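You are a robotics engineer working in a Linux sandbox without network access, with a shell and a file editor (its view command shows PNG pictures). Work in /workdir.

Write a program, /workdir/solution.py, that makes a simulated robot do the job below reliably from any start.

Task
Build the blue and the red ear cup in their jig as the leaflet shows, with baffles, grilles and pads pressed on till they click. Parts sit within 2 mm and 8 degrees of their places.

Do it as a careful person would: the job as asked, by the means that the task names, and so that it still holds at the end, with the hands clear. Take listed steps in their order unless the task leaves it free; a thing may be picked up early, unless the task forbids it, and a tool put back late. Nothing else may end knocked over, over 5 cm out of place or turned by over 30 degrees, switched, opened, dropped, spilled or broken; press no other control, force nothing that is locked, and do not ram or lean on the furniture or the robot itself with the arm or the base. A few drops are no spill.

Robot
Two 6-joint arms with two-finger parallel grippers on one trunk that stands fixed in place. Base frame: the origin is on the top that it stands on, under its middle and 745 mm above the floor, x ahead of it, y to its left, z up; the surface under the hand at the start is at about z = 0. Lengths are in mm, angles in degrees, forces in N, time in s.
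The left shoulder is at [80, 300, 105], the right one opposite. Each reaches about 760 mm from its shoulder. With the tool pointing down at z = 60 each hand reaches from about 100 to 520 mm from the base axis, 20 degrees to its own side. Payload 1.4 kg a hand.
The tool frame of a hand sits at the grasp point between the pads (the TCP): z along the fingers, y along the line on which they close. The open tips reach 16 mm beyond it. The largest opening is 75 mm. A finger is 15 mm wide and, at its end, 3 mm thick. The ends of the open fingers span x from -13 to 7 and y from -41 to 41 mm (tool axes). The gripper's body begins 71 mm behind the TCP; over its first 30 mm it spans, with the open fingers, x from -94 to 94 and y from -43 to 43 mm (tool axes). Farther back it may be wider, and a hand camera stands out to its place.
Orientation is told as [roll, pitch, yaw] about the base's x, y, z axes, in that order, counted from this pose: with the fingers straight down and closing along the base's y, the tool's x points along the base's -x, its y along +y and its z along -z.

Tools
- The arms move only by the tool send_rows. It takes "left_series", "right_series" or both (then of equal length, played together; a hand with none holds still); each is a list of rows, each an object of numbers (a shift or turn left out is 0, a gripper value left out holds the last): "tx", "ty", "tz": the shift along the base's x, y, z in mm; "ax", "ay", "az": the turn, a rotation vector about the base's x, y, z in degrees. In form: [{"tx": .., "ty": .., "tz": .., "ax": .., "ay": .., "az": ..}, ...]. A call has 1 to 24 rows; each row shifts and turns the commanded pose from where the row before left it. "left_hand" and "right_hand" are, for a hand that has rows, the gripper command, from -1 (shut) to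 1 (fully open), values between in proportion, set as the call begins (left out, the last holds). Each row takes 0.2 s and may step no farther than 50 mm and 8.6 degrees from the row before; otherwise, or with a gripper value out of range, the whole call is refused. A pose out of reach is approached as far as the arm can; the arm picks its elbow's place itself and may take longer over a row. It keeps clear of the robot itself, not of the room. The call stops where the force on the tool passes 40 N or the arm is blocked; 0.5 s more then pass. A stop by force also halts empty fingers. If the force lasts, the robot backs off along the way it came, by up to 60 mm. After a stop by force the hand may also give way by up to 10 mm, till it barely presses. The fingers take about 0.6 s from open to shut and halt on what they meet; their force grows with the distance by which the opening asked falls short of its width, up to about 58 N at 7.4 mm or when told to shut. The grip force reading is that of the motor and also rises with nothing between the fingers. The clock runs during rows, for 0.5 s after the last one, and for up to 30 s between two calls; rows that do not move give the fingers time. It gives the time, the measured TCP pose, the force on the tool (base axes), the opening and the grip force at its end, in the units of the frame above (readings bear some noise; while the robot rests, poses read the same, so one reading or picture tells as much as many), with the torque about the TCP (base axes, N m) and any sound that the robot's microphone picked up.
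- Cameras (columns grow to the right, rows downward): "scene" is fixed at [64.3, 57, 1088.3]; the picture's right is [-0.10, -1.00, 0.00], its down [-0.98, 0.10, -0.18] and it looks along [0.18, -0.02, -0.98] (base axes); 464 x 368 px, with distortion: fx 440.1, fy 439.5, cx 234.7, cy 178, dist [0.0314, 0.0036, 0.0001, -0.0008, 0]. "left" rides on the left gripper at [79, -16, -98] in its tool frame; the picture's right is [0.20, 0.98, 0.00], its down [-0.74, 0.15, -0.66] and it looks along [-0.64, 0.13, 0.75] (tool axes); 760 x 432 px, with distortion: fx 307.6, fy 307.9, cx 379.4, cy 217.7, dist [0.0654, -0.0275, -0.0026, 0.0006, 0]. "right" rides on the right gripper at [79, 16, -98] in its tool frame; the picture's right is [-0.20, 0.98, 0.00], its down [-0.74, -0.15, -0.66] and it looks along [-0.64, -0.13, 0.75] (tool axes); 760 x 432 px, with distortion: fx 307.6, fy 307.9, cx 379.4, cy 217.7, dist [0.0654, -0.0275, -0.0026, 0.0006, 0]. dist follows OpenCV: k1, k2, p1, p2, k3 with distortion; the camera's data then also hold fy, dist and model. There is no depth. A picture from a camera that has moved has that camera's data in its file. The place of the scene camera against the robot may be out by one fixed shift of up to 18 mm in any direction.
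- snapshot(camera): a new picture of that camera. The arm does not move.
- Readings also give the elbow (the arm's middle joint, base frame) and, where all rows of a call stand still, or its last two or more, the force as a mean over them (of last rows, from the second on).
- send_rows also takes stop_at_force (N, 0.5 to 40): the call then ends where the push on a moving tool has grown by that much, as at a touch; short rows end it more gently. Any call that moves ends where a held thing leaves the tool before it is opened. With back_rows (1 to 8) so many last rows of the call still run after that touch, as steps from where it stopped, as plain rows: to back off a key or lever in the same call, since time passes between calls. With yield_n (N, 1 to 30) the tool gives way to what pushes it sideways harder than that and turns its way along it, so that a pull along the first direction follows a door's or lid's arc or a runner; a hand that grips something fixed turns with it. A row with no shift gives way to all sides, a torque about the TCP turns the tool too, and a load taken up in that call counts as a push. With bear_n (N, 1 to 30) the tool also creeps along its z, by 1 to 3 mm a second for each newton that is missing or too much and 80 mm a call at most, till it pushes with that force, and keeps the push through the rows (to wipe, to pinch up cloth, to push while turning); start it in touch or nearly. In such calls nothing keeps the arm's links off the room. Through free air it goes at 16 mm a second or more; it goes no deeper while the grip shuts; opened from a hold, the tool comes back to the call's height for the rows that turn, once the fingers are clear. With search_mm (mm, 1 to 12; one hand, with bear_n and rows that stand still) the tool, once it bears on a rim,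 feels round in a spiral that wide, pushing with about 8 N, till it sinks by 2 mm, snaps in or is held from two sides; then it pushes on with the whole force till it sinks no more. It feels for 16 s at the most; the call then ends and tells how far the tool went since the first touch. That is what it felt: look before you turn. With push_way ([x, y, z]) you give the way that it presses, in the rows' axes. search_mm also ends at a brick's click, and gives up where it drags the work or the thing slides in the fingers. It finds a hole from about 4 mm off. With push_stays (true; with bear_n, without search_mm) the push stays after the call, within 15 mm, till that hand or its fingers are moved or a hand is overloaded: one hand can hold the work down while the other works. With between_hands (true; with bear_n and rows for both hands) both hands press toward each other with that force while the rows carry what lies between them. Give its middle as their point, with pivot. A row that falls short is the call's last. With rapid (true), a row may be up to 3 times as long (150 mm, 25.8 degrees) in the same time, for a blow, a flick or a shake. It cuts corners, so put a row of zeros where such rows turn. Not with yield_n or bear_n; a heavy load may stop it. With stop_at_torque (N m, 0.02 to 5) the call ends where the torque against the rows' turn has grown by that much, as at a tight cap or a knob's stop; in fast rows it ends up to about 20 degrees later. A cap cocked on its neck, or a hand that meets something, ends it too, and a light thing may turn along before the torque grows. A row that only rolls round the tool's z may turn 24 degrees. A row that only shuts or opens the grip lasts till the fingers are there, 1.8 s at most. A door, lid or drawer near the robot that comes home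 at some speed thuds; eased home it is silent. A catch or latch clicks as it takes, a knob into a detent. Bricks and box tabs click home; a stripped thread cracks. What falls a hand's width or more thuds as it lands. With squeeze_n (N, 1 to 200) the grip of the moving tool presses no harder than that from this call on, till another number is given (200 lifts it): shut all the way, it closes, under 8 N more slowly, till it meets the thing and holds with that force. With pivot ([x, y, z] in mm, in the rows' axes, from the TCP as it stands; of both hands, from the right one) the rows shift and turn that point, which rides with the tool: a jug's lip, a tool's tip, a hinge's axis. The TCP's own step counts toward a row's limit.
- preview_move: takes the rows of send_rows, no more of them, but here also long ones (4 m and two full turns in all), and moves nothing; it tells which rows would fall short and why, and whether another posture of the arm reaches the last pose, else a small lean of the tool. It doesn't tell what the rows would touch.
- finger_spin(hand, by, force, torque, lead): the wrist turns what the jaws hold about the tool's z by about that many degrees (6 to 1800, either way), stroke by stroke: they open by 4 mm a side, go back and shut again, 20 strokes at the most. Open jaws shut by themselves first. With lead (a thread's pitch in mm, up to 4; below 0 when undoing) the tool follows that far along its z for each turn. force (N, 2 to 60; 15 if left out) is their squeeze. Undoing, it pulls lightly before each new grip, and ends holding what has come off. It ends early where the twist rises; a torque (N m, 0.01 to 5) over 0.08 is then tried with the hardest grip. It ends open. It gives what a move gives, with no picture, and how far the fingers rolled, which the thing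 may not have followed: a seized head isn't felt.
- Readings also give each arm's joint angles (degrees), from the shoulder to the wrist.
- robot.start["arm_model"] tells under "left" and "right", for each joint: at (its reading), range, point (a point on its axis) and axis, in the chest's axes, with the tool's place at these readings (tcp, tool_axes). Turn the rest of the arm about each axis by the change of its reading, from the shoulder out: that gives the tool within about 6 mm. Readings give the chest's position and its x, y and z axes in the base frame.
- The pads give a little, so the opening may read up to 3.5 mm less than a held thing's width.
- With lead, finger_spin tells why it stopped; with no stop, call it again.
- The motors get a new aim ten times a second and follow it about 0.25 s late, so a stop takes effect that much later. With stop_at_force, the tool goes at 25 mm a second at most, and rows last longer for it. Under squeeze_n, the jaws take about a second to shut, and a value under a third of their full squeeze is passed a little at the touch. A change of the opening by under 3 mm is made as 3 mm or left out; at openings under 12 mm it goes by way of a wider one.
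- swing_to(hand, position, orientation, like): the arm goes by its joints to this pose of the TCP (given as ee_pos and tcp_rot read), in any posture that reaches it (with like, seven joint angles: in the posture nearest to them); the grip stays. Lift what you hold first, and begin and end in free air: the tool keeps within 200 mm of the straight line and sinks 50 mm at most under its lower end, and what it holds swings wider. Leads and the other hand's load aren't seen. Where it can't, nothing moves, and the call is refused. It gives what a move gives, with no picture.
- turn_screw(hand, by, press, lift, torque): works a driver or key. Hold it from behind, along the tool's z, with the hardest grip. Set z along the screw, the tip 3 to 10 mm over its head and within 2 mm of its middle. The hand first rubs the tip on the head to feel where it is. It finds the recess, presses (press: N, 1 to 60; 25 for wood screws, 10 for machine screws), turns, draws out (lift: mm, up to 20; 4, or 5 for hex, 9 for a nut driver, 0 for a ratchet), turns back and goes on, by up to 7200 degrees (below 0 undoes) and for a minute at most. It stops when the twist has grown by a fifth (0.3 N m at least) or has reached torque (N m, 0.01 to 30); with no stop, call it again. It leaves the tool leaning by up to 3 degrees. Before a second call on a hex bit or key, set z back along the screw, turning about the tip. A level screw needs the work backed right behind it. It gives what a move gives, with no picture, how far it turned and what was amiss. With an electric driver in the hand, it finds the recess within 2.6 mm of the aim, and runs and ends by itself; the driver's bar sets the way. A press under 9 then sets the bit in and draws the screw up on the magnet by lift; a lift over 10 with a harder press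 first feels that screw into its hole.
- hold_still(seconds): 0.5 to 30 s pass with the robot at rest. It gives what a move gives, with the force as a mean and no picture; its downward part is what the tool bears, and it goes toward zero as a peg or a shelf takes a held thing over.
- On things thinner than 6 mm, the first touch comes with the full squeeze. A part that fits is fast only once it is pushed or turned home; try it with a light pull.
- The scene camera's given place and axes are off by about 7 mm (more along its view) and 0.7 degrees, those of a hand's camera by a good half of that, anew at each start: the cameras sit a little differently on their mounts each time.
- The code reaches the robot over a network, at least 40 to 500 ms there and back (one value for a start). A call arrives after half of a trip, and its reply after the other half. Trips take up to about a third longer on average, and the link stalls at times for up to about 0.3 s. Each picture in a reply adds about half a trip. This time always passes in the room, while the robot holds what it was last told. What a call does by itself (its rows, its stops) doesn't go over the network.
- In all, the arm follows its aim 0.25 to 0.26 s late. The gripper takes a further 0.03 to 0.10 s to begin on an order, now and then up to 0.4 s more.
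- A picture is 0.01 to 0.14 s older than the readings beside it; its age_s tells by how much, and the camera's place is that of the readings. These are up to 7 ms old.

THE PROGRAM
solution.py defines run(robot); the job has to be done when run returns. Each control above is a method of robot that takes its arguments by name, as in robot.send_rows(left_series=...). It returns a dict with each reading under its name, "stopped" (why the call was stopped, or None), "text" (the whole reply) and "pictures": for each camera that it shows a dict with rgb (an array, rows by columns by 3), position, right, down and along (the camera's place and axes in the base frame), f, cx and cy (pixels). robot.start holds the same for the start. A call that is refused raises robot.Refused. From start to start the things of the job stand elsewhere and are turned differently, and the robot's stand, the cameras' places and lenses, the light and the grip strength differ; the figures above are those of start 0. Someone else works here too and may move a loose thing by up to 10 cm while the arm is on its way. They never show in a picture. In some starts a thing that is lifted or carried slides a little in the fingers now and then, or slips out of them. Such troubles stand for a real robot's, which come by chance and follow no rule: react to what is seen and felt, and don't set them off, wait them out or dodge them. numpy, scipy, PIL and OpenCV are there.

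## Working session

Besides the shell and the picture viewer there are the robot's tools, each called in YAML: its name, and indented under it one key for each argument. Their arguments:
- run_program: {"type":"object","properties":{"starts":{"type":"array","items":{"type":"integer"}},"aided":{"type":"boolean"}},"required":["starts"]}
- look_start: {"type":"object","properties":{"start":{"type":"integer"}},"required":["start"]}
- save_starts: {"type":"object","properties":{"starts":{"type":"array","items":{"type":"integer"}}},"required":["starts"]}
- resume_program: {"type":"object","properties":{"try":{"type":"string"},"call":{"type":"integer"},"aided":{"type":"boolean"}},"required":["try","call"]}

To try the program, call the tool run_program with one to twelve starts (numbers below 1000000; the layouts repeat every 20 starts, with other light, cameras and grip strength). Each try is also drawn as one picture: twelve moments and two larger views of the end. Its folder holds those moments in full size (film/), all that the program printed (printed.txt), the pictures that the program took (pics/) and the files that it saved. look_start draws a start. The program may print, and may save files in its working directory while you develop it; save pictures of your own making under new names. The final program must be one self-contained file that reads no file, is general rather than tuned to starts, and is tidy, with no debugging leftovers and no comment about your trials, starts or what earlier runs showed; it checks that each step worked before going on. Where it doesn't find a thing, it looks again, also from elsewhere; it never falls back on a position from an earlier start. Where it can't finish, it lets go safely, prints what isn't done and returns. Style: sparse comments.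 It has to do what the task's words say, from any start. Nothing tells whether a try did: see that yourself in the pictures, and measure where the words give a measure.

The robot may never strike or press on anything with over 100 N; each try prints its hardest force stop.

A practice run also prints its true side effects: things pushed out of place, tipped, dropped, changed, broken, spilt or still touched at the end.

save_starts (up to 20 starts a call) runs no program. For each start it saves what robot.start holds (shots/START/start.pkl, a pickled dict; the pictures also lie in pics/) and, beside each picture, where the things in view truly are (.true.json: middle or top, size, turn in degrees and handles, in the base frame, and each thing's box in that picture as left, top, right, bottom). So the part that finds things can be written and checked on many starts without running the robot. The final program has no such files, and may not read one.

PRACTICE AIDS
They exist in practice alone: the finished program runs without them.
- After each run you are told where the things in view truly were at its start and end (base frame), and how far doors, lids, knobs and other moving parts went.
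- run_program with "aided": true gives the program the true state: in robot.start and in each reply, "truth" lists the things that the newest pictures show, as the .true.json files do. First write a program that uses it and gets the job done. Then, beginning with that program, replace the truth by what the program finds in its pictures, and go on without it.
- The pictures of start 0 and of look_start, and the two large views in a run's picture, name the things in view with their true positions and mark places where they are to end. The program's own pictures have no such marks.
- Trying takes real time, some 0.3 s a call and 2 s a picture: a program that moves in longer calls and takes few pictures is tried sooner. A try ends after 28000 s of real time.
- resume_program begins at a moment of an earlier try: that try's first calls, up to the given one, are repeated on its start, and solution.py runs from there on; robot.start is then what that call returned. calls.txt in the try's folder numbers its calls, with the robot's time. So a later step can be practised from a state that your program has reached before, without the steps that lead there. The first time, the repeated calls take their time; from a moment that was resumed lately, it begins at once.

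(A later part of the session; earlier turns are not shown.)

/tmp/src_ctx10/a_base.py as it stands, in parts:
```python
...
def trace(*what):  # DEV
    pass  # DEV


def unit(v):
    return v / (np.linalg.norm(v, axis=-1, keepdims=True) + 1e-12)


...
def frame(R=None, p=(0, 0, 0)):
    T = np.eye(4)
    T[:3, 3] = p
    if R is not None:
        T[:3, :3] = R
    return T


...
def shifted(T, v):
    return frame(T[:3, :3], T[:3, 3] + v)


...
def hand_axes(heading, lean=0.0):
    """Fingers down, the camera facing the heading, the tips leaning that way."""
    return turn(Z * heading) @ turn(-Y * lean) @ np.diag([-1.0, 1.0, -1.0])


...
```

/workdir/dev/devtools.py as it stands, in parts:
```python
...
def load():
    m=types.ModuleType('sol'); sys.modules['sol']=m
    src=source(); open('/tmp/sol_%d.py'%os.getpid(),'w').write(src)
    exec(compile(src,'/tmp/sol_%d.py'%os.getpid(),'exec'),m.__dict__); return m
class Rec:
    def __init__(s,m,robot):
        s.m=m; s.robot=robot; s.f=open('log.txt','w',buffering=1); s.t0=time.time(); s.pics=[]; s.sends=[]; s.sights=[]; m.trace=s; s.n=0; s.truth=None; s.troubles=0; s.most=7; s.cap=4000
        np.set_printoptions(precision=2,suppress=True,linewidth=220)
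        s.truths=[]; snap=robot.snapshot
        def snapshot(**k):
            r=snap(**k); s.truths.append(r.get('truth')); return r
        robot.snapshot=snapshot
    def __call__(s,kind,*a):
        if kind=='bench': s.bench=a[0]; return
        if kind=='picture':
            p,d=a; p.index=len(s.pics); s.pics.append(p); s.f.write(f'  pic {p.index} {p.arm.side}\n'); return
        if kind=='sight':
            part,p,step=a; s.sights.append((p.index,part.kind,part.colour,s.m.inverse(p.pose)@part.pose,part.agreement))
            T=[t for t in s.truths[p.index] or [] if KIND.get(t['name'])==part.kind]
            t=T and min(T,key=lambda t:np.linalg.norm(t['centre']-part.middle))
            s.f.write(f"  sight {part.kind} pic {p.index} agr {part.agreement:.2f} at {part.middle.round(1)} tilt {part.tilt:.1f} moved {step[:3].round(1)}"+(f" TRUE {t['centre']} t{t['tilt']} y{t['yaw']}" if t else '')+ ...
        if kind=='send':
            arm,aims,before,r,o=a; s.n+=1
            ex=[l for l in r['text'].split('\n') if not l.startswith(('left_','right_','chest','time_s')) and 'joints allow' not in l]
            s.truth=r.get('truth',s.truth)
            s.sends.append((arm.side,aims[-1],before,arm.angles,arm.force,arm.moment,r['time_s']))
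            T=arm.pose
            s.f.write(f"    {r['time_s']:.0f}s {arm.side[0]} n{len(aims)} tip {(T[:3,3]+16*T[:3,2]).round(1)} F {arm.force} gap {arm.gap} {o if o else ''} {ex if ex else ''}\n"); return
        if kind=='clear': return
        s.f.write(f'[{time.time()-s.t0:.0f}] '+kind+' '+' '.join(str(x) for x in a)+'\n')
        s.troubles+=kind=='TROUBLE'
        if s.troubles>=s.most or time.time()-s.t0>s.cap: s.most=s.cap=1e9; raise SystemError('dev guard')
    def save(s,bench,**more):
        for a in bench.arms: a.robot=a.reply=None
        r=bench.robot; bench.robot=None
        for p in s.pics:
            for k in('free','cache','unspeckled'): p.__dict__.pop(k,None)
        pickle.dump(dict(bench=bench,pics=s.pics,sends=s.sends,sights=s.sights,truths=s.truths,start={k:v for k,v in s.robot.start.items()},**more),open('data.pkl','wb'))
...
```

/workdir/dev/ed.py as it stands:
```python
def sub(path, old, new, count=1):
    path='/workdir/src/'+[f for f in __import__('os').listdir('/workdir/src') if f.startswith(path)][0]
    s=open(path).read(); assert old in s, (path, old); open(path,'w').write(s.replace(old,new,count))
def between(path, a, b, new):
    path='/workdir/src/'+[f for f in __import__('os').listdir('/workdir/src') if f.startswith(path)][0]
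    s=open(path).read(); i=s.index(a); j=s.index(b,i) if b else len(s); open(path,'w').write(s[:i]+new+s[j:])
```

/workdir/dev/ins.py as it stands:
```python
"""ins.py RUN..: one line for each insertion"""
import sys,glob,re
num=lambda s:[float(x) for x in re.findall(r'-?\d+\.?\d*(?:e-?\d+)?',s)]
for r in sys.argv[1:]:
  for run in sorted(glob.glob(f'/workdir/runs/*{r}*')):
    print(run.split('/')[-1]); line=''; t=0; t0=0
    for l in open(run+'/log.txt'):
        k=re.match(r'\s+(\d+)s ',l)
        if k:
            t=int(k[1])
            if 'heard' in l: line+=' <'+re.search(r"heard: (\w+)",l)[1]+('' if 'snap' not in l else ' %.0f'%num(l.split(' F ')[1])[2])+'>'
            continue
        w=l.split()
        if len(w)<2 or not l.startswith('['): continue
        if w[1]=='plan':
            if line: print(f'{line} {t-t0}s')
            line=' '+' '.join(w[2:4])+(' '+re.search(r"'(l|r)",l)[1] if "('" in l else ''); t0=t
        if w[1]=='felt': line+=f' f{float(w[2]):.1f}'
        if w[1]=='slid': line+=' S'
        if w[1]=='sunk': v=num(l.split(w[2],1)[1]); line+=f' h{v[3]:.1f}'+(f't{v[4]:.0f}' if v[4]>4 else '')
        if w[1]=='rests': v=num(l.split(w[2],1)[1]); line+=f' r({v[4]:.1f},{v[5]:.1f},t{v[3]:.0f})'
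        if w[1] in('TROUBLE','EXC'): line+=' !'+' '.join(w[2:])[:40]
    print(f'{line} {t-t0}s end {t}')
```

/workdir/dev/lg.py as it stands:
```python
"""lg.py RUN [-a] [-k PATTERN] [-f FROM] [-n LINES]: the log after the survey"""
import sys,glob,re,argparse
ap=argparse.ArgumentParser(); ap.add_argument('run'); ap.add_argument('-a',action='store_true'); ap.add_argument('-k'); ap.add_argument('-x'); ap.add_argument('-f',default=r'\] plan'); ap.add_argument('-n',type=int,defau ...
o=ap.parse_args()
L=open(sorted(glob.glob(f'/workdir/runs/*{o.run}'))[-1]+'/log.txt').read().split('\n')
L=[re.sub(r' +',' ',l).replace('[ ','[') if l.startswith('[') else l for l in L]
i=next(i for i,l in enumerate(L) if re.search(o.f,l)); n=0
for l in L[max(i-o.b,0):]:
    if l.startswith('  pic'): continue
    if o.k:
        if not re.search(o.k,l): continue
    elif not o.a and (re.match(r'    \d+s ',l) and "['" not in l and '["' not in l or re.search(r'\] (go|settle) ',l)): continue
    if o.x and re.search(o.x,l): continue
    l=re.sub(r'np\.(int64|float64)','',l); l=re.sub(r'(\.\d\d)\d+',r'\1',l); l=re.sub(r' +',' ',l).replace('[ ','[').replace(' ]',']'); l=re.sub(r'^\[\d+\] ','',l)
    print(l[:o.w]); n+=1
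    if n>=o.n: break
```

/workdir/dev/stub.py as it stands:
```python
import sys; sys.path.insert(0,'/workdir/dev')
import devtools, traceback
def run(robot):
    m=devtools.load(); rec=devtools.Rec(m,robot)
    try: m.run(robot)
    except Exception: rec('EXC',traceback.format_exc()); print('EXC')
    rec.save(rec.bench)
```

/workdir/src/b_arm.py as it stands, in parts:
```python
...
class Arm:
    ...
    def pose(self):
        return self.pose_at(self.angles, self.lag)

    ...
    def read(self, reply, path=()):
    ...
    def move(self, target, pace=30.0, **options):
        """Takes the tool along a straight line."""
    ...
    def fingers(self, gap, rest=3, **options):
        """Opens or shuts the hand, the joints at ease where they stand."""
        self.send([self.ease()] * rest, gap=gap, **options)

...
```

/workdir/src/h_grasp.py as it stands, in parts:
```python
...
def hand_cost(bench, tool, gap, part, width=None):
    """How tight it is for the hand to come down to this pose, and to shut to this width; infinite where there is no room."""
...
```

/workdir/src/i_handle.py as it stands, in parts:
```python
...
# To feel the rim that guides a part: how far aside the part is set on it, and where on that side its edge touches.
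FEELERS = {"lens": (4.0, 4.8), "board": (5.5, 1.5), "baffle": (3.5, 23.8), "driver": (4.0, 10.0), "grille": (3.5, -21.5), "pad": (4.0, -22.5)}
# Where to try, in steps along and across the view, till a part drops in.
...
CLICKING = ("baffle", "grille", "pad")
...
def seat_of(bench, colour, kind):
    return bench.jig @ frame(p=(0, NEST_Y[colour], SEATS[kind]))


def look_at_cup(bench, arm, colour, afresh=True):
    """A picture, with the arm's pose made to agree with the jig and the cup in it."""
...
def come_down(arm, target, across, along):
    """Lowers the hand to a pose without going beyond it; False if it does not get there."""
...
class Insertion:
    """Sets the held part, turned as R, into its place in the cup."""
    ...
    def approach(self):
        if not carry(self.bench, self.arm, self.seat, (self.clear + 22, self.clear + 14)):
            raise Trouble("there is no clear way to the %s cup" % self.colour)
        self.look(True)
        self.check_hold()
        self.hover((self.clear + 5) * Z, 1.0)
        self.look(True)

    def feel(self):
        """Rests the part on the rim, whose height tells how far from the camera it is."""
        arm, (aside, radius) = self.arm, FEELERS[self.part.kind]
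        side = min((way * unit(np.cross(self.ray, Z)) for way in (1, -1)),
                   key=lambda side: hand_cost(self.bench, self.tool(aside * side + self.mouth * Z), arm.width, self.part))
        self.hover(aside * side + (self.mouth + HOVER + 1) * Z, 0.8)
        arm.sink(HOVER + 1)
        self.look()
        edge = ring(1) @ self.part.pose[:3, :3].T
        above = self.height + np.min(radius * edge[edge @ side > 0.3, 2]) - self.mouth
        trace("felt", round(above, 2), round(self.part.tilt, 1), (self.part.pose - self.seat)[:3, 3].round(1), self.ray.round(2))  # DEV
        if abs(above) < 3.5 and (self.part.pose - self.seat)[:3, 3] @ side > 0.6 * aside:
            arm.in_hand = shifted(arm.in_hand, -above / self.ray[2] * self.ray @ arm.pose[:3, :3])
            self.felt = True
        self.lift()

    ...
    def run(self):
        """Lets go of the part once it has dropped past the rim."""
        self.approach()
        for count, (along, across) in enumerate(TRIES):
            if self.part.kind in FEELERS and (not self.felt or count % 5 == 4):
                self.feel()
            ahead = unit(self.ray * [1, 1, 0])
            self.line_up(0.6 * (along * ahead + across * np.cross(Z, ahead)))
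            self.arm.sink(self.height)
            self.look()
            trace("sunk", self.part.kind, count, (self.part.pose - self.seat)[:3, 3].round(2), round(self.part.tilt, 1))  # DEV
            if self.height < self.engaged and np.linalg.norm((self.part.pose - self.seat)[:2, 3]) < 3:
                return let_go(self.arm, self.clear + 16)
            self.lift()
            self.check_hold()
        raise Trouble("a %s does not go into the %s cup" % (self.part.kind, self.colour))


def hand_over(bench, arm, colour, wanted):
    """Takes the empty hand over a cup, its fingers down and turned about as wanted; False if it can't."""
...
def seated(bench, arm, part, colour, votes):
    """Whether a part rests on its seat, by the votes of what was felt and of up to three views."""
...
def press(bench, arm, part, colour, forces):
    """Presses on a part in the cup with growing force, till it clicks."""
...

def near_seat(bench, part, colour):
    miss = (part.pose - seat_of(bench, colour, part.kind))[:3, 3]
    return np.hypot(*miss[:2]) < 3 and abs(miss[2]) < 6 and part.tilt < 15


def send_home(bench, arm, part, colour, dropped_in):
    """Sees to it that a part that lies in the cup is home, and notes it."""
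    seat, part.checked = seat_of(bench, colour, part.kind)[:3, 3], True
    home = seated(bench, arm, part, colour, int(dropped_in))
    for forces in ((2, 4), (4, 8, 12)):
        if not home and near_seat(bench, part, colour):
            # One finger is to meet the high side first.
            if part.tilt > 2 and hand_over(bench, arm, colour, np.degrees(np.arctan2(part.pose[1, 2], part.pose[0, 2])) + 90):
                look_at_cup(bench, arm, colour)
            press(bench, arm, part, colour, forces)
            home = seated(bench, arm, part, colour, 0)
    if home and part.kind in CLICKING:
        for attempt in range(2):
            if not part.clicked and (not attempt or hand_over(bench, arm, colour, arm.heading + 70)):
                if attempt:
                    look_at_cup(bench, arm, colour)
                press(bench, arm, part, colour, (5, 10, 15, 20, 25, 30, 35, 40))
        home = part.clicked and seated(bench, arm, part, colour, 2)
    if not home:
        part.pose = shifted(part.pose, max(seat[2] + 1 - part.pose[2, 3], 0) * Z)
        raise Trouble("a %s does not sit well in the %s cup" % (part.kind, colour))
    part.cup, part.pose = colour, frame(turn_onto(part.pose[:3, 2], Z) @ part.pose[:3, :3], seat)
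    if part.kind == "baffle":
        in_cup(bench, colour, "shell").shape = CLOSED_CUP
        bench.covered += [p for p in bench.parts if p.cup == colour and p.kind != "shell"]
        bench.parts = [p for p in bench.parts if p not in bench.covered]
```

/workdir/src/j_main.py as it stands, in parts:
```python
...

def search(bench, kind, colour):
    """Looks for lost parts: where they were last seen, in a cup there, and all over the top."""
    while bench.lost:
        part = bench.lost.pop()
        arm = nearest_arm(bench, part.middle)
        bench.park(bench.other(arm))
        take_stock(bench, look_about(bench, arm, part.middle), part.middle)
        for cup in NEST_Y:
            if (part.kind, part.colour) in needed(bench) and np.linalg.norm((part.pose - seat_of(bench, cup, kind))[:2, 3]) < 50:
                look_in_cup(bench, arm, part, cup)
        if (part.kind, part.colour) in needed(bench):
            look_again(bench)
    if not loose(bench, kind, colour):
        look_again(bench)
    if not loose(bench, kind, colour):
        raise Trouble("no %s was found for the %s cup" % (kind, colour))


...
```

```bash
cd /workdir; cat > /tmp/e2.py <<'EOF'
from ed import *
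sub('i','"baffle": (3.5, 23.8)','"baffle": (4.5, 23.8)')
sub('i','if abs(above) < 3.5 and','if abs(above) < 4.5 and')
sub('i','''            if self.part.kind in FEELERS and (not self.felt or count % 5 == 4):
''','''            if kind in FEELERS and (not self.felt or count % 5 == 4) and (count or kind not in ("grille", "pad")):
''')
sub('i','''        self.approach()
        for count''','''        kind = self.part.kind
        self.approach()
        for count''')
sub('i','''            if self.height < self.engaged and np.linalg.norm((self.part.pose - self.seat)[:2, 3]) < 3:
''','''            # A baffle would take the shell along if it were lifted again.
            if kind == "baffle" or self.height < self.engaged and np.linalg.norm((self.part.pose - self.seat)[:2, 3]) < 3:
''')
sub('i','''cup" % (self.part.kind, self.colour))''','''cup" % (kind, self.colour))''')
sub('i','''def near_seat(''','''def square_up(bench, arm, baffle, colour):
    """Sets a baffle flush with its shell by shutting the fingers lightly on both, from two sides."""
    for _ in range(2):
        if hand_over(bench, arm, colour, arm.heading + 90):
            look_at_cup(bench, arm, colour)
            R = hand_axes(arm.heading)
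            tool = frame(R, seat_of(bench, colour, "baffle")[:3, 3] - 2 * Z - TIP * R[:, 2])
            if hand_cost(bench, tool, 68, baffle) < np.inf:
                arm.move(shifted(tool, 18 * Z), pace=8, gap=68, rest=2)
                if come_down(arm, tool, 0.6, 1.3):
                    arm.fingers(0, squeeze_n=8, rest=7)
                    arm.fingers(68, rest=4)
                arm.move(shifted(tool, 35 * Z), pace=8, rest=2)
                trace("squared", round(arm.heading))  # DEV


def near_seat(''')
between('i','    for forces in ((2, 4), (4, 8, 12)):','        home = part.clicked and','''
    def press_from(heading, forces):
        if heading is not None and part.kind == "baffle":
            square_up(bench, arm, part, colour)
        if heading is not None and hand_over(bench, arm, colour, heading):
            look_at_cup(bench, arm, colour)
        press(bench, arm, part, colour, forces)

    for forces in ((2, 4), (4, 8, 12)):
        if not home and near_seat(bench, part, colour):
            # One finger is to meet the high side first.
            press_from(np.degrees(np.arctan2(part.pose[1, 2], part.pose[0, 2])) + 90 if part.tilt > 2 else None, forces)
            home = seated(bench, arm, part, colour, 0)
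    if home and part.kind in CLICKING:
        for heading in (None, arm.heading + 70):
            if not part.clicked:
                press_from(heading, range(5, 41, 5))
''')
sub('j','''    search(bench, kind, colour)
    seat, part''','''    trace("step", bench, kind, colour)  # DEV
    search(bench, kind, colour)
    seat, part''')
EOF
PYTHONPATH=dev python /tmp/e2.py
python - <<'EOF'
s=open('/workdir/dev/devtools.py').read()
s=s.replace("""        robot.snapshot=snapshot
""","""        robot.snapshot=snapshot
        s.calls=0
        def counted(f):
            def g(**k):
                s.calls+=1; return f(**k)
            return g
        for name in ('snapshot','send_rows','preview_move','swing_to','hold_still'): setattr(robot,name,counted(getattr(robot,name)))
""")
s=s.replace("""        if kind=='picture':""","""        if kind=='step':
            b=a[0]; s.f.write(f'step {a[1]} {a[2]} call {s.calls}\\n'); os.makedirs('state',exist_ok=True)
            if not os.path.exists('state/ground.pkl'): pickle.dump(b.ground,open('state/ground.pkl','wb'))
            ids={id(v):k for k,v in dict(s.m.SHAPES,closed=s.m.CLOSED_CUP,robot=s.robot,ground=b.ground,pictures=b.pictures).items()}
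            class P(pickle.Pickler):
                def persistent_id(_,o): return 'reply' if any(o is x.reply for x in b.arms) else ids.get(id(o))
            with open(f'state/{s.calls}.pkl','wb') as f: P(f).dump(b)
            return
        if kind=='picture':""",1)
s+='''
def restore(m,robot,run,call):
    d=f'/workdir/runs/{run}/state/'
    known=dict(m.SHAPES,closed=m.CLOSED_CUP,robot=robot,ground=pickle.load(open(d+'ground.pkl','rb')),pictures=[],reply=robot.start)
    class U(pickle.Unpickler):
        def persistent_load(_,k): return known[k]
    b=U(open(d+f'{call}.pkl','rb')).load()
    m.Bench=lambda robot:b; m.survey=lambda bench:None
    return b
'''
open('/workdir/dev/devtools.py','w').write(s)
open('/workdir/dev/stub.py','w').write('''import sys; sys.path.insert(0,'/workdir/dev')
import devtools, traceback, os
def run(robot):
    m=devtools.load(); rec=devtools.Rec(m,robot)
    if os.path.exists('/workdir/dev/hook.py'): exec(open('/workdir/dev/hook.py').read(),dict(m=m,rec=rec,robot=robot,D=devtools))
    try: m.run(robot)
    except Exception: rec('EXC',traceback.format_exc()); print('EXC')
    rec.save(rec.bench)
''')
EOF
cp dev/stub.py solution.py
cat > dev/hook.py <<'EOF'
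# the first try of each baffle is aimed off on purpose; stops after the baffles
import numpy as np
line_up=m.Insertion.line_up; done=set()
def wrong(s,offset):
    if s.part.kind=='baffle' and s.colour not in done:
        done.add(s.colour); offset=offset+(2.6 if s.colour=='blue' else -2.4)*m.unit(s.ray*[1,1,0])
    line_up(s,offset)
m.Insertion.line_up=wrong
adv=m.advance
def advance(b,kind,colour):
    if kind=='driver': m.trace('step',b,kind,colour); raise SystemError('stop')
    adv(b,kind,colour)
m.advance=advance
EOF
sed -n '/^def send_home/,$p' src/i_handle.py
```

```text
def send_home(bench, arm, part, colour, dropped_in):
    """Sees to it that a part that lies in the cup is home, and notes it."""
    seat, part.checked = seat_of(bench, colour, part.kind)[:3, 3], True
    home = seated(bench, arm, part, colour, int(dropped_in))

    def press_from(heading, forces):
        if heading is not None and part.kind == "baffle":
            square_up(bench, arm, part, colour)
        if heading is not None and hand_over(bench, arm, colour, heading):
            look_at_cup(bench, arm, colour)
        press(bench, arm, part, colour, forces)

    for forces in ((2, 4), (4, 8, 12)):
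        if not home and near_seat(bench, part, colour):
            # One finger is to meet the high side first.
            press_from(np.degrees(np.arctan2(part.pose[1, 2], part.pose[0, 2])) + 90 if part.tilt > 2 else None, forces)
            home = seated(bench, arm, part, colour, 0)
    if home and part.kind in CLICKING:
        for heading in (None, arm.heading + 70):
            if not part.clicked:
                press_from(heading, range(5, 41, 5))
        home = part.clicked and seated(bench, arm, part, colour, 2)
    if not home:
        part.pose = shifted(part.pose, max(seat[2] + 1 - part.pose[2, 3], 0) * Z)
        raise Trouble("a %s does not sit well in the %s cup" % (part.kind, colour))
    part.cup, part.pose = colour, frame(turn_onto(part.pose[:3, 2], Z) @ part.pose[:3, :3], seat)
    if part.kind == "baffle":
        in_cup(bench, colour, "shell").shape = CLOSED_CUP
        bench.covered += [p for p in bench.parts if p.cup == colour and p.kind != "shell"]
        bench.parts = [p for p in bench.parts if p not in bench.covered]
```

run_program:
  starts: [67,73]
  aided: true

```text
start 67: the program ran to its end; ended at 760 s after 614 calls; force stops 0; side effects: none; picture: runs/039_start67/film.png
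truly, at the start (base frame, mm): cup shell middle [462.0, 224.0, 15.0], turned -27.0 degrees; lamp lens middle [391.0, 20.0, 5.0], turned -7.0 degrees; round lamp board middle [432.0, 119.0, 7.0], turned 48.0 degrees; speaker driver middle [255.0, 180.0, 9.0], turned -82.0 degrees; cup shell middle [245.0, -89.0, 12.0], turned -146.0 degrees; lamp lens middle [469.0, -129.0, 5.0], turned 105.0 degrees; round lamp board middle [173.0, -214.0, 7.0], turned -18.0 degrees; speaker driver middle [417.0, -59.0, 6.0], turned 140.0 degrees; baffle ring middle [398.0, 409.0, 18.0], turned -88.0 degrees; speaker grille middle [317.0, 415.0, 16.0], turned -90.0 degrees; ear pad middle [423.0, 317.0, 14.0], turned 16.0 degrees; baffle ring middle [399.0, -280.0, 18.0], turned -90.0 degrees; speaker grille middle [379.0, -199.0, 10.0], turned -117.0 degrees; ear pad middle [195.0, 50.0, 8.0], turned 81.0 degrees; small driver carton middle [657.0, -405.0, 50.0], turned -95.0 degrees; leaflet middle [618.0, 26.0, 133.0], turned -91.0 degrees
truly, at the end (base frame, mm): cup shell middle [296.0, 117.0, 20.0], turned -141.0 degrees; round lamp board middle [296.0, 117.0, 21.0], turned 90.0 degrees; speaker driver middle [255.0, 180.0, 9.0], turned -82.0 degrees; cup shell middle [296.0, 12.0, 20.0], turned -138.0 degrees; round lamp board middle [296.0, 12.0, 21.0], turned 88.0 degrees; speaker driver middle [417.0, -59.0, 6.0], turned 140.0 degrees; baffle ring middle [296.0, 117.0, 33.0], turned -135.0 degrees; speaker grille middle [317.0, 415.0, 16.0], turned -90.0 degrees; ear pad middle [423.0, 317.0, 14.0], turned 16.0 degrees; baffle ring middle [296.0, 12.0, 33.0], turned -37.0 degrees; speaker grille middle [379.0, -199.0, 10.0], turned -117.0 degrees; ear pad middle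 [195.0, 50.0, 8.0], turned 81.0 degrees; leaflet middle [618.0, 26.0, 133.0], turned -91.0 degrees
Trying again: a shell is not where it was
Trying again: a baffle does not sit well in the blue cup
EXC

start 73: the program ran to its end; ended at 1024 s after 700 calls; force stops 0; side effects: none; picture: runs/039_start73/film.png
truly, at the start (base frame, mm): cup shell middle [199.0, 376.0, 12.0], turned 88.0 degrees; lamp lens middle [403.0, -12.0, 5.0], turned 2.0 degrees; round lamp board middle [288.0, -70.0, 15.0], turned -14.0 degrees; speaker driver middle [262.0, 186.0, 9.0], turned 9.0 degrees; cup shell middle [587.0, -249.0, 12.0], turned 85.0 degrees; lamp lens middle [313.0, 155.0, 11.0], turned 83.0 degrees; round lamp board middle [440.0, -125.0, 7.0], turned 72.0 degrees; speaker driver middle [514.0, -206.0, 6.0], turned 154.0 degrees; baffle ring middle [399.0, 310.0, 18.0], turned -90.0 degrees; speaker grille middle [317.0, 315.0, 16.0], turned -90.0 degrees; ear pad middle [430.0, 49.0, 8.0], turned 94.0 degrees; baffle ring middle [399.0, -380.0, 18.0], turned -90.0 degrees; speaker grille middle [317.0, -385.0, 16.0], turned -90.0 degrees; ear pad middle [425.0, -508.0, 8.0], turned -119.0 degrees; leaflet middle [600.0, 71.0, 133.0], turned -96.0 degrees; small pad carton middle [657.0, 445.0, 50.0], turned -92.0 degrees
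truly, at the end (base frame, mm): cup shell middle [298.0, 18.0, 20.0], turned 84.0 degrees; round lamp board middle [298.0, 18.0, 21.0], turned 92.0 degrees; speaker driver middle [262.0, 186.0, 9.0], turned 9.0 degrees; cup shell middle [297.0, -87.0, 20.0], turned 101.0 degrees; round lamp board middle [294.0, -88.0, 22.0], turned 96.0 degrees; speaker driver middle [514.0, -206.0, 6.0], turned 154.0 degrees; baffle ring middle [298.0, 18.0, 33.0], turned 146.0 degrees; speaker grille middle [317.0, 315.0, 16.0], turned -90.0 degrees; ear pad middle [430.0, 49.0, 8.0], turned 94.0 degrees; baffle ring middle [297.0, -87.0, 33.0], turned -28.0 degrees; speaker grille middle [317.0, -385.0, 16.0], turned -90.0 degrees; ear pad middle [425.0, -508.0, 8.0], turned -119.0 degrees; leaflet middle [600.0, 71.0, 133.0], turned -96.0 degrees; small pad carton middle [657.0, 445.0, 50.0], turned -92.0 degrees
Trying again: there is no clear way to a shell
Trying again: a baffle does not sit well in the blue cup
EXC
```

```bash
cd /workdir; python dev/ins.py 039 | cut -c1-260; python dev/lg.py 039_start73 -f "plan board red" -x "held|anchor|sight shell|dipped" -n 50 -w 200
```

```text
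039_start67
 shell blue l !a shell is not where it was 38s
 shell blue l h1.3 r(-0.2,-0.1,t0) 43s
 shell red r h0.3 r(0.2,-0.6,t0) 43s
 lens blue l f0.9 h0.6 r(-0.4,0.4,t0) 59s
 lens red r S f0.3 h0.1 r(0.2,0.2,t0) 63s
 board blue l f0.5 h0.0 r(-0.2,-0.0,t0) 56s
 board red r f0.7 h0.1 r(0.3,-0.4,t0) 47s
 baffle blue l f-1.4 h3.9 r(-0.8,6.1,t7) r(1.9,5.7,t8) r(-2.9,3.7,t7) !a baffle does not sit well in the blue c 58s
 baffle blue l f-2.6 S h1.3 r(-0.2,0.4,t0) <snap 28> r(0.0,-0.1,t0) 121s
 baffle red r f-2.0 h2.2 r(0.3,-1.6,t1) <snap 23> r(0.3,-1.9,t0) !Traceback (most recent call last): 74s end 760
039_start73
 shell blue l h1.2 r(-0.2,-0.5,t0) 59s
 aside board r 46s
 shell red r !there is no clear way to a shell 13s
 shell red r S h-1.0 r(-0.0,-1.2,t0) 59s
 lens blue l S f0.5 h0.4 r(-0.1,0.3,t0) 68s
 lens red r S f1.2 h0.3 r(0.2,0.3,t0) 72s
 board blue l S f0.2 h-0.0 r(-0.1,-0.5,t0) 63s
 board red r f0.3 h0.1 r(0.1,0.4,t0) 62s
 baffle blue l f-2.4 S h3.0 r(0.4,9.3,t5) r(3.0,4.4,t10) r(-2.6,5.9,t9) !a baffle does not sit well in the blue c 73s
 baffle blue r f-2.3 h2.3 r(0.3,3.0,t1) r(0.2,1.4,t0) r(-0.3,1.4,t0) <snap 22> r(-0.2,-0.2,t0) 97s
 baffle red r f-2.6 S S h1.1 r(0.9,-3.6,t3) r(-2.1,-0.7,t3) r(1.8,0.5,t4) r(0.6,1.9,t0) r(0.1,1.1,t3) <snap 23> r(-0.5,1.1,t0) !Traceback (most recent call last): 192s end 1023
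plan board red [440. -124. 8.] 6.3 ('right', 0, 22)
 sight board pic 100 agr 0.81 at [439.5 -121.9 7.9] tilt 0.6 moved [-0.1 2.3 -0.4] TRUE [440.0, -125.0, 7.0] t0 y72.0
 sight board pic 101 agr 0.66 at [439.9 -122.1 7.8] tilt 0.9 moved [0.4 -0.1 -0.] TRUE [440.0, -125.0, 7.0] t0 y72.0
 sight board pic 101 agr 0.61 at [438.3 -125.2 10.7] tilt 0.7 moved [0.5 -0.2 -0.2] TRUE [440.0, -125.0, 7.0] t0 y72.0
 sight board pic 101 agr 0.67 at [441.3 -119.3 5.2] tilt 1.4 moved [0.1 -0.4 0.3] TRUE [440.0, -125.0, 7.0] t0 y72.0
miss [0.6 -0.2 0.1 0.2 0.1 0.3]
gripped board 9 8.1
 sight board pic 102 agr 0.67 at [438.6 -123.2 26.6] tilt 1.3 moved [-0.3 -0.5 -0.2] TRUE [439.0, -125.0, 26.0] t2 y72.0
 sight board pic 102 agr 0.65 at [438.5 -123.6 27.] tilt 1.9 moved [-0.4 -0.8 0.2] TRUE [439.0, -125.0, 26.0] t2 y72.0
 sight board pic 103 agr 0.66 at [295.1 -84.1 61.8] tilt 0.2 moved [-0.1 0.2 -0.1] TRUE [295.0, -86.0, 62.0] t1 y90.0
 sight board pic 103 agr 0.71 at [295.2 -83.2 61.1] tilt 0.9 moved [0. 1.1 -0.8] TRUE [295.0, -86.0, 62.0] t1 y90.0
 sight board pic 104 agr 0.66 at [296.5 -87.8 44.] tilt 0.1 moved [-0.1 -0.2 0.2] TRUE [296.0, -89.0, 44.0] t1 y90.0
 sight board pic 104 agr 0.72 at [296.4 -88.7 44.7] tilt 0.5 moved [-0.2 -1.2 0.9] TRUE [296.0, -89.0, 44.0] t1 y90.0
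 sight board pic 105 agr 0.56 at [301.2 -88.1 26.8] tilt 1.0 moved [0.1 0.3 0.3] TRUE [300.0, -89.0, 26.0] t1 y90.0
 sight board pic 105 agr 0.60 at [301.1 -88.2 27.] tilt 1.8 moved [0. 0.2 0.4] TRUE [300.0, -89.0, 26.0] t1 y90.0
felt 0.35 1.0 [4.2 -1.9 5.3] [0.12 0.78 -0.61]
 sight board pic 106 agr 0.70 at [297.7 -85.9 29.4] tilt 0.7 moved [0. 0.2 0.3] TRUE [298.0, -88.0, 29.0] t1 y90.0
 sight board pic 106 agr 0.70 at [297.6 -86.8 30.2] tilt 0.8 moved [-0.1 -0.9 1.1] TRUE [298.0, -88.0, 29.0] t1 y90.0
aim [0. 0. 0.] [0.17 0.19 0.] 7.77 0.7
 sight board pic 107 agr 0.38 at [296.8 -86.6 21.6] tilt 1.2 moved [0.1 0.2 0.2] TRUE [297.0, -89.0, 21.0] t1 y90.0
 sight board pic 107 agr 0.37 at [296.7 -86.8 21.8] tilt 1.2 moved [0.1 0. 0.4] TRUE [297.0, -89.0, 21.0] t1 y90.0
 sight board pic 107 agr 0.36 at [297. -84.2 19.9] tilt 0.9 moved [0.5 1.3 2.3] TRUE [297.0, -89.0, 21.0] t1 y90.0
 sight board pic 107 agr 0.27 at [297.1 -85.5 20.6] tilt 11.4 moved [0.4 -0. -0.2] TRUE [297.0, -89.0, 21.0] t1 y90.0
 sight board pic 107 agr 0.26 at [296.7 -88.4 22.1] tilt 10.2 moved [0.3 -0.2 -0.1] TRUE [297.0, -89.0, 21.0] t1 y90.0
 sight board pic 107 agr 0.15 at [297. -84.4 20.5] tilt 25.0 moved [0.1 -0.2 -0.1] TRUE [297.0, -89.0, 21.0] t1 y90.0
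 sight board pic 107 agr 0.29 at [296.4 -88.8 23.8] tilt 24.8 moved [-0.1 0.2 0.6] TRUE [297.0, -89.0, 21.0] t1 y90.0
 sight board pic 107 agr 0.11 at [297.5 -84. 13.8] tilt 2.3 moved [0.9 -0.2 -0.1] TRUE [297.0, -89.0, 21.0] t1 y90.0
sunk board 0 [-0.29 -0.14 0.07] 1.2
 sight board pic 108 agr 0.68 at [296.9 -86.6 21.6] tilt 0.1 moved [0.1 0.1 0.3] TRUE [297.0, -88.0, 21.0] t0 y90.0
 sight board pic 108 agr 0.68 at [296.9 -87. 22.] tilt 0.5 moved [0. -0.3 -1.3] TRUE [297.0, -88.0, 21.0] t0 y90.0
 sight board pic 108 agr 0.67 at [297. -86.3 21.2] tilt 0.9 moved [0.3 0.5 0.2] TRUE [297.0, -88.0, 21.0] t0 y90.0
rests board [0.1 0.1 0.28] 0.1 0.11 0.38 0.9
step baffle blue call 451
plan baffle blue [399. 311. 17.] 1.7 ('left', (0), 4)
 sight baffle pic 109 agr 0.90 at [399.7 309.9 17.] tilt 1.4 moved [0.3 -0.7 -0.] TRUE [399.0, 310.0, 18.0] t0 y-90.0
 sight grille pic 109 agr 0.00 at [317.2 315.6 15.7] tilt 2.1 moved [0. 0. 0.] TRUE [317.0, 315.0, 16.0] t0 y-90.0
 sight baffle pic 110 agr 0.86 at [400.1 309.6 17.4] tilt 1.6 moved [0.4 -0.4 0.4] TRUE [399.0, 310.0, 18.0] t0 y-90.0
 sight baffle pic 110 agr 0.81 at [399.3 309.5 18.5] tilt 0.4 moved [1.7 0. -1.4] TRUE [399.0, 310.0, 18.0] t0 y-90.0
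 sight baffle pic 110 agr 0.68 at [401.6 309.8 15.2] tilt 3.5 moved [-0. -0.6 1.3] TRUE [399.0, 310.0, 18.0] t0 y-90.0
miss [-0.6 0.1 -0.1 0.3 -0.1 -0.1]
gripped baffle 56 55.1
 sight baffle pic 111 agr 0.87 at [400.6 309.9 37.1] tilt 1.6 moved [-0. 0.3 0.2] TRUE [400.0, 311.0, 38.0] t0 y-90.0
 sight baffle pic 111 agr 0.89 at [400.7 309.9 36.9] tilt 1.8 moved [0.1 0.3 0.1] TRUE [400.0, 311.0, 38.0] t0 y-90.0
 sight baffle pic 112 agr 0.85 at [292.1 14.4 58.4] tilt 0.8 moved [-0. 0.1 -0.2] TRUE [292.0, 15.0, 59.0] t2 y-140.0
 sight baffle pic 112 agr 0.85 at [292. 14.4 58.6] tilt 1.1 moved [-0.1 0.1 -0.] TRUE [292.0, 15.0, 59.0] t2 y-140.0
 sight baffle pic 113 agr 0.95 at [296.9 17.6 40.4] tilt 0.1 moved [-0. -0. 0.] TRUE [297.0, 18.0, 42.0] t2 y-140.0
 sight baffle pic 113 agr 0.95 at [296.9 17.6 40.5] tilt 0.4 moved [-0. 0.1 0.2] TRUE [297.0, 18.0, 42.0] t2 y-140.0
 sight baffle pic 114 agr 0.70 at [298.2 23. 35.4] tilt 0.7 moved [-0.3 0.1 0.5] TRUE [299.0, 23.0, 36.0] t1 y-140.0
 sight baffle pic 114 agr 0.86 at [298.5 22.9 35.1] tilt 1.2 moved [0.1 -0.1 0.2] TRUE [299.0, 23.0, 36.0] t1 y-140.0
felt -2.39 1.3 [1.7 5.7 2.] [0.47 -0.37 -0.8]
```

```bash
cd /workdir; python dev/lg.py 039_start73 -f "plan baffle blue" -x "held|anchor|dipped|step" -n 150 -w 170 | awk '!/sight/ || $4!=last {print} /sight baffle/{last=$4}' | tail -n +12 | head -90
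```

```text
 sight baffle pic 114 agr 0.70 at [298.2 23. 35.4] tilt 0.7 moved [-0.3 0.1 0.5] TRUE [299.0, 23.0, 36.0] t1 y-140.0
felt -2.39 1.3 [1.7 5.7 2.] [0.47 -0.37 -0.8]
 sight shell pic 115 agr 0.49 at [296.5 17.4 20.7] tilt 0.0 moved [-0.3 0.1 -0.] TRUE [297.0, 18.0, 20.0] t0 y82.0
 sight baffle pic 115 agr 0.81 at [299.3 15.1 38.8] tilt 1.0 moved [0.3 -0.1 -0.1] TRUE [301.0, 15.0, 38.0] t2 y-139.0
aim [2. -1.6 -0.] [-0.08 -0.19 0.] 6.0 1.1
 sight shell pic 116 agr 0.85 at [296.7 17.3 20.7] tilt 0.0 moved [-0.1 0. -0.] TRUE [297.0, 18.0, 20.0] t1 y82.0
 sight baffle pic 116 agr 0.77 at [299.3 15.3 37.5] tilt 1.1 moved [0.2 -0. 0.1] TRUE [301.0, 15.0, 36.0] t2 y-139.0
slid [-1.4 0.3 1.7 -0.6 -2.8 0.1] [0.9 0.94]
sunk baffle 0 [3.52 -3.05 2.95] 2.7
 sight shell pic 117 agr 0.76 at [296.7 18.1 20.5] tilt 0.0 moved [-0.1 0.8 -0.2] TRUE [297.0, 18.0, 20.0] t0 y82.0
 sight baffle pic 117 agr 0.36 at [297. 17.4 32.7] tilt 0.0 moved [0.2 0.1 -0.2] TRUE [300.0, 14.0, 35.0] t8 y-139.0
rests baffle [3.88 -3.93 2.04] 4.8 0.41 9.35 0
 sight shell pic 118 agr 0.67 at [296.6 17.4 20.7] tilt 0.0 moved [-0.2 0.1 -0.] TRUE [297.0, 18.0, 20.0] t0 y82.0
 sight baffle pic 118 agr 0.31 at [296.9 17.4 33.1] tilt 0.1 moved [0.1 0.1 0.2] TRUE [300.0, 14.0, 35.0] t8 y-139.0
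rests baffle [3.72 -3.14 1.58] 9.9 2.99 4.4 0
 sight shell pic 119 agr 0.87 at [296.7 18.1 20.4] tilt 0.0 moved [-0.1 0.8 -0.3] TRUE [297.0, 18.0, 20.0] t0 y82.0
 sight baffle pic 119 agr 0.32 at [296.9 17.3 32.8] tilt 0.1 moved [0.1 0. -0.1] TRUE [300.0, 14.0, 35.0] t8 y-139.0
rests baffle [3.13 -3.72 2.05] 8.7 -2.64 5.89 0
TROUBLE a baffle does not sit well in the blue cup
plan baffle blue [300. 14. 35.] 5.8 ('right', (179.04), 9)
 sight baffle pic 120 agr 0.72 at [299.6 14.5 34.5] tilt 6.5 moved [-0.1 0.5 -0.4] TRUE [300.0, 14.0, 35.0] t8 y-139.0
 sight baffle pic 121 agr 0.83 at [299.3 15.2 34.5] tilt 5.9 moved [-0.3 0.7 0.] TRUE [300.0, 14.0, 35.0] t8 y-139.0
miss [0.2 0.2 0.4 0.2 -0.2 0.2]
gripped baffle 56 55.1
 sight baffle pic 122 agr 0.81 at [298.5 13.9 53.2] tilt 6.6 moved [-0.2 0.2 -0.4] TRUE [300.0, 13.0, 54.0] t9 y-138.0
 sight shell pic 123 agr 0.77 at [297.2 17.4 20.6] tilt 0.0 moved [0.4 0.1 -0.1] TRUE [297.0, 17.0, 20.0] t0 y84.0
 sight baffle pic 123 agr 0.84 at [296. 15.6 55.6] tilt 0.8 moved [0.1 0. -0.4] TRUE [296.0, 15.0, 57.0] t3 y146.0
 sight shell pic 124 agr 0.72 at [297.1 17.4 20.7] tilt 0.0 moved [0.3 0.1 -0.] TRUE [297.0, 17.0, 20.0] t0 y84.0
 sight baffle pic 124 agr 0.91 at [296.9 16.4 42.] tilt 0.4 moved [-0. 0.1 0.] TRUE [297.0, 16.0, 44.0] t2 y146.0
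 sight shell pic 125 agr 0.50 at [296.7 17.2 20.7] tilt 0.0 moved [-0.1 -0.1 -0.] TRUE [298.0, 17.0, 20.0] t1 y84.0
 sight baffle pic 125 agr 0.90 at [299.7 12.9 35.1] tilt 0.9 moved [-0. -0. 0.2] TRUE [299.0, 13.0, 36.0] t1 y145.0
felt -2.28 1.1 [2.9 -4.4 2.] [0.5 0.44 -0.75]
 sight shell pic 126 agr 0.75 at [296.8 17.4 20.7] tilt 0.0 moved [0. 0.1 0.] TRUE [298.0, 17.0, 20.0] t0 y84.0
 sight baffle pic 126 agr 0.81 at [297.1 18. 38.2] tilt 0.6 moved [0.3 0.5 -0.3] TRUE [298.0, 18.0, 38.0] t1 y146.0
aim [0. 0. 0.] [-0.3 -0.06 0.] 5.64 0.4
 sight shell pic 127 agr 0.49 at [296.7 17.4 20.7] tilt 0.0 moved [-0.1 0.1 0.] TRUE [298.0, 18.0, 20.0] t0 y84.0
 sight baffle pic 127 agr 0.78 at [297. 16.6 35.3] tilt 0.7 moved [0. -0.1 0.1] TRUE [298.0, 18.0, 34.0] t1 y146.0
sunk baffle 0 [0.14 -0.58 2.33] 0.8
 sight shell pic 128 agr 0.51 at [296.5 16.7 20.6] tilt 0.0 moved [-0.3 -0.6 -0.1] TRUE [298.0, 18.0, 20.0] t0 y84.0
 sight baffle pic 128 agr 0.23 at [297.1 17.7 33.7] tilt 0.0 moved [0.3 0.4 0.8] TRUE [298.0, 18.0, 34.0] t0 y146.0
rests baffle [1.09 0.6 1.52] 0.6 0.34 3.0 0
 sight shell pic 129 agr 0.77 at [297.5 17.6 20.7] tilt 0.0 moved [0.7 0.3 0.] TRUE [298.0, 18.0, 20.0] t0 y84.0
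 sight baffle pic 129 agr 0.72 at [296.9 17.7 33.7] tilt 0.3 moved [0.1 0.4 0.8] TRUE [298.0, 18.0, 34.0] t0 y146.0
rests baffle [0.14 0.43 0.83] 0.3 0.21 1.42 0
 sight shell pic 130 agr 0.79 at [297. 17.8 20.7] tilt 0.0 moved [0.2 0.5 -0.] TRUE [298.0, 18.0, 20.0] t0 y84.0
 sight baffle pic 130 agr 0.78 at [297.3 17.5 33.7] tilt 0.2 moved [0.5 0.2 0.8] TRUE [298.0, 18.0, 34.0] t0 y146.0
rests baffle [0.5 0.21 0.77] 0.2 -0.35 1.38 0
press 5 [-0.8 0.8 1.6 -0.2 0.7 -0.4] [-0.1 -0.8 9.4]
press 10 [-1. 0.9 1.6 -0.2 0.7 -0.3] [2.3 1.9 16.9]
 827s r n6 tip [295.5 18.2 38.6] F [-0.1 -1.5 21.8] gap 35.6 ['heard: snap']
press 15 [-1.3 0.9 1. -0.2 0.7 -0.3] [-0.1 -1.5 21.8]
 sight shell pic 131 agr 0.65 at [297.2 17.7 20.8] tilt 0.0 moved [0.4 0.4 0.1] TRUE [298.0, 18.0, 20.0] t0 y84.0
 sight baffle pic 131 agr 0.84 at [297. 17.4 32.4] tilt 0.0 moved [0.2 0.2 -0.5] TRUE [298.0, 18.0, 33.0] t0 y146.0
rests baffle [0.21 0.15 -0.52] 0.0 -0.21 -0.25 0
plan baffle red [399. -379. 17.] 1.8 ('right', (345), 4)
 sight baffle pic 132 agr 0.87 at [400.1 -378.8 16.5] tilt 1.1 moved [1.5 0.3 -0.5] TRUE [399.0, -380.0, 18.0] t0 y-90.0
 sight baffle pic 133 agr 0.85 at [400.3 -379.2 17.] tilt 1.4 moved [0.3 -0.4 0.5] TRUE [399.0, -380.0, 18.0] t0 y-90.0
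miss [0.4 0. 0.7 0.1 0.8 -0.6]
gripped baffle 56 54.6
 sight baffle pic 134 agr 0.87 at [399.7 -379.2 39.2] tilt 1.7 moved [-0.2 -0. 0.] TRUE [399.0, -379.0, 40.0] t0 y-90.0
 sight shell pic 135 agr 0.75 at [296.4 -87.3 20.5] tilt 0.0 moved [-0.4 -0.6 -0.2] TRUE [297.0, -88.0, 20.0] t0 y96.0
 sight baffle pic 135 agr 0.87 at [291.8 -86.4 57.7] tilt 1.1 moved [-0.1 0.1 -0.3] TRUE [291.0, -87.0, 59.0] t2 y-33.0
 sight shell pic 136 agr 0.64 at [297.1 -87.6 20.6] tilt 0.0 moved [0.3 -0.9 -0.1] TRUE [297.0, -88.0, 20.0] t0 y96.0
 sight baffle pic 136 agr 0.92 at [297.1 -88.9 41.7] tilt 0.1 moved [0. 0. 0.1] TRUE [297.0, -90.0, 43.0] t2 y-34.0
 sight shell pic 137 agr 0.50 at [296.7 -86.7 20.7] tilt 0.0 moved [-0.1 -0. -0.] TRUE [297.0, -88.0, 20.0] t0 y96.0
 sight baffle pic 137 agr 0.71 at [298.6 -91.9 35.2] tilt 1.0 moved [-0.3 -0.1 0.6] TRUE [298.0, -93.0, 36.0] t0 y-34.0
felt -2.62 1.5 [2. -5.2 1.7] [0.51 0.27 -0.81]
 sight shell pic 138 agr 0.81 at [296.8 -86.7 20.7] tilt 0.0 moved [-0. -0. 0.] TRUE [297.0, -88.0, 20.0] t0 y96.0
 sight baffle pic 138 agr 0.63 at [295. -87.1 38.3] tilt 0.3 moved [0.1 0.1 -0.1] TRUE [296.0, -88.0, 38.0] t1 y-35.0
slid [-1.1 -0.4 1.8 1.1 -3.3 -0.1] [0.76 0.78]
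aim [-2.1 -1.1 0.] [1.38 1.13 0.] 3.81 3.1
regained right [0. 0. 0.] [-0. -0. 0. 0. 0.01 0.06]
 sight shell pic 139 agr 0.62 at [296.8 -86.7 20.7] tilt 0.0 moved [-0.1 -0. -0.] TRUE [297.0, -88.0, 20.0] t0 y96.0
 sight baffle pic 139 agr 0.91 at [295.1 -87.6 38.4] tilt 2.8 moved [0.3 0.2 -0.3] TRUE [295.0, -88.0, 39.0] t1 y-35.0
aim [-2.1 -1.1 0.] [-0.08 -0.22 0.] 5.8 2.8
regained right [0. 0. 0.] [-0.02 -0.03 0.02 -0.06 0.01 -0.01]
 sight shell pic 140 agr 0.64 at [296.8 -86.6 20.7] tilt 0.0 moved [0. 0.1 0.] TRUE [297.0, -88.0, 20.0] t0 y96.0
 sight baffle pic 140 agr 0.79 at [294.9 -87.4 38.8] tilt 2.9 moved [0.3 0.2 -0.3] TRUE [295.0, -88.0, 40.0] t1 y-35.0
aim [-2.1 -1.1 0.] [-0.28 -0.08 0.] 6.21 2.9
regained right [0. 0. 0.] [-0.01 -0.01 0. -0.02 0. -0.]
 sight shell pic 141 agr 0.58 at [296.7 -86.7 20.7] tilt 0.0 moved [-0.1 -0. -0.] TRUE [297.0, -88.0, 20.0] t0 y96.0
 sight baffle pic 141 agr 0.87 at [295. -87.7 38.8] tilt 2.9 moved [0.3 0.2 -0.3] TRUE [295.0, -89.0, 40.0] t1 y-35.0
aim [-2.1 -1.1 0.] [-0.25 -0.4 0.] 6.23 2.9
 sight shell pic 142 agr 0.56 at [296.9 -86.6 20.7] tilt 0.0 moved [0. 0.1 0.] TRUE [297.0, -88.0, 20.0] t0 y96.0
 sight baffle pic 142 agr 0.50 at [294.1 -88.3 34.4] tilt 1.9 moved [-0.1 0.2 -0.4] TRUE [294.0, -89.0, 35.0] t3 y-35.0
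slid [-0.7 -0.2 0.8 -1. 3.8 0.1] [0.63 0.91 0.85 0.87 0.59 0.13 0.34 0.79]
sunk baffle 0 [-1.82 -1.46 1.11] 2.1
 sight shell pic 143 agr 0.00 at [296.8 -86.7 20.7] tilt 0.0 moved [0. 0. 0.] TRUE [297.0, -88.0, 20.0] t0 y96.0
 sight baffle pic 143 agr 0.32 at [296.8 -86.8 32.7] tilt 0.1 moved [-0. -0.1 -0.2] TRUE [294.0, -89.0, 35.0] t3 y-35.0
```

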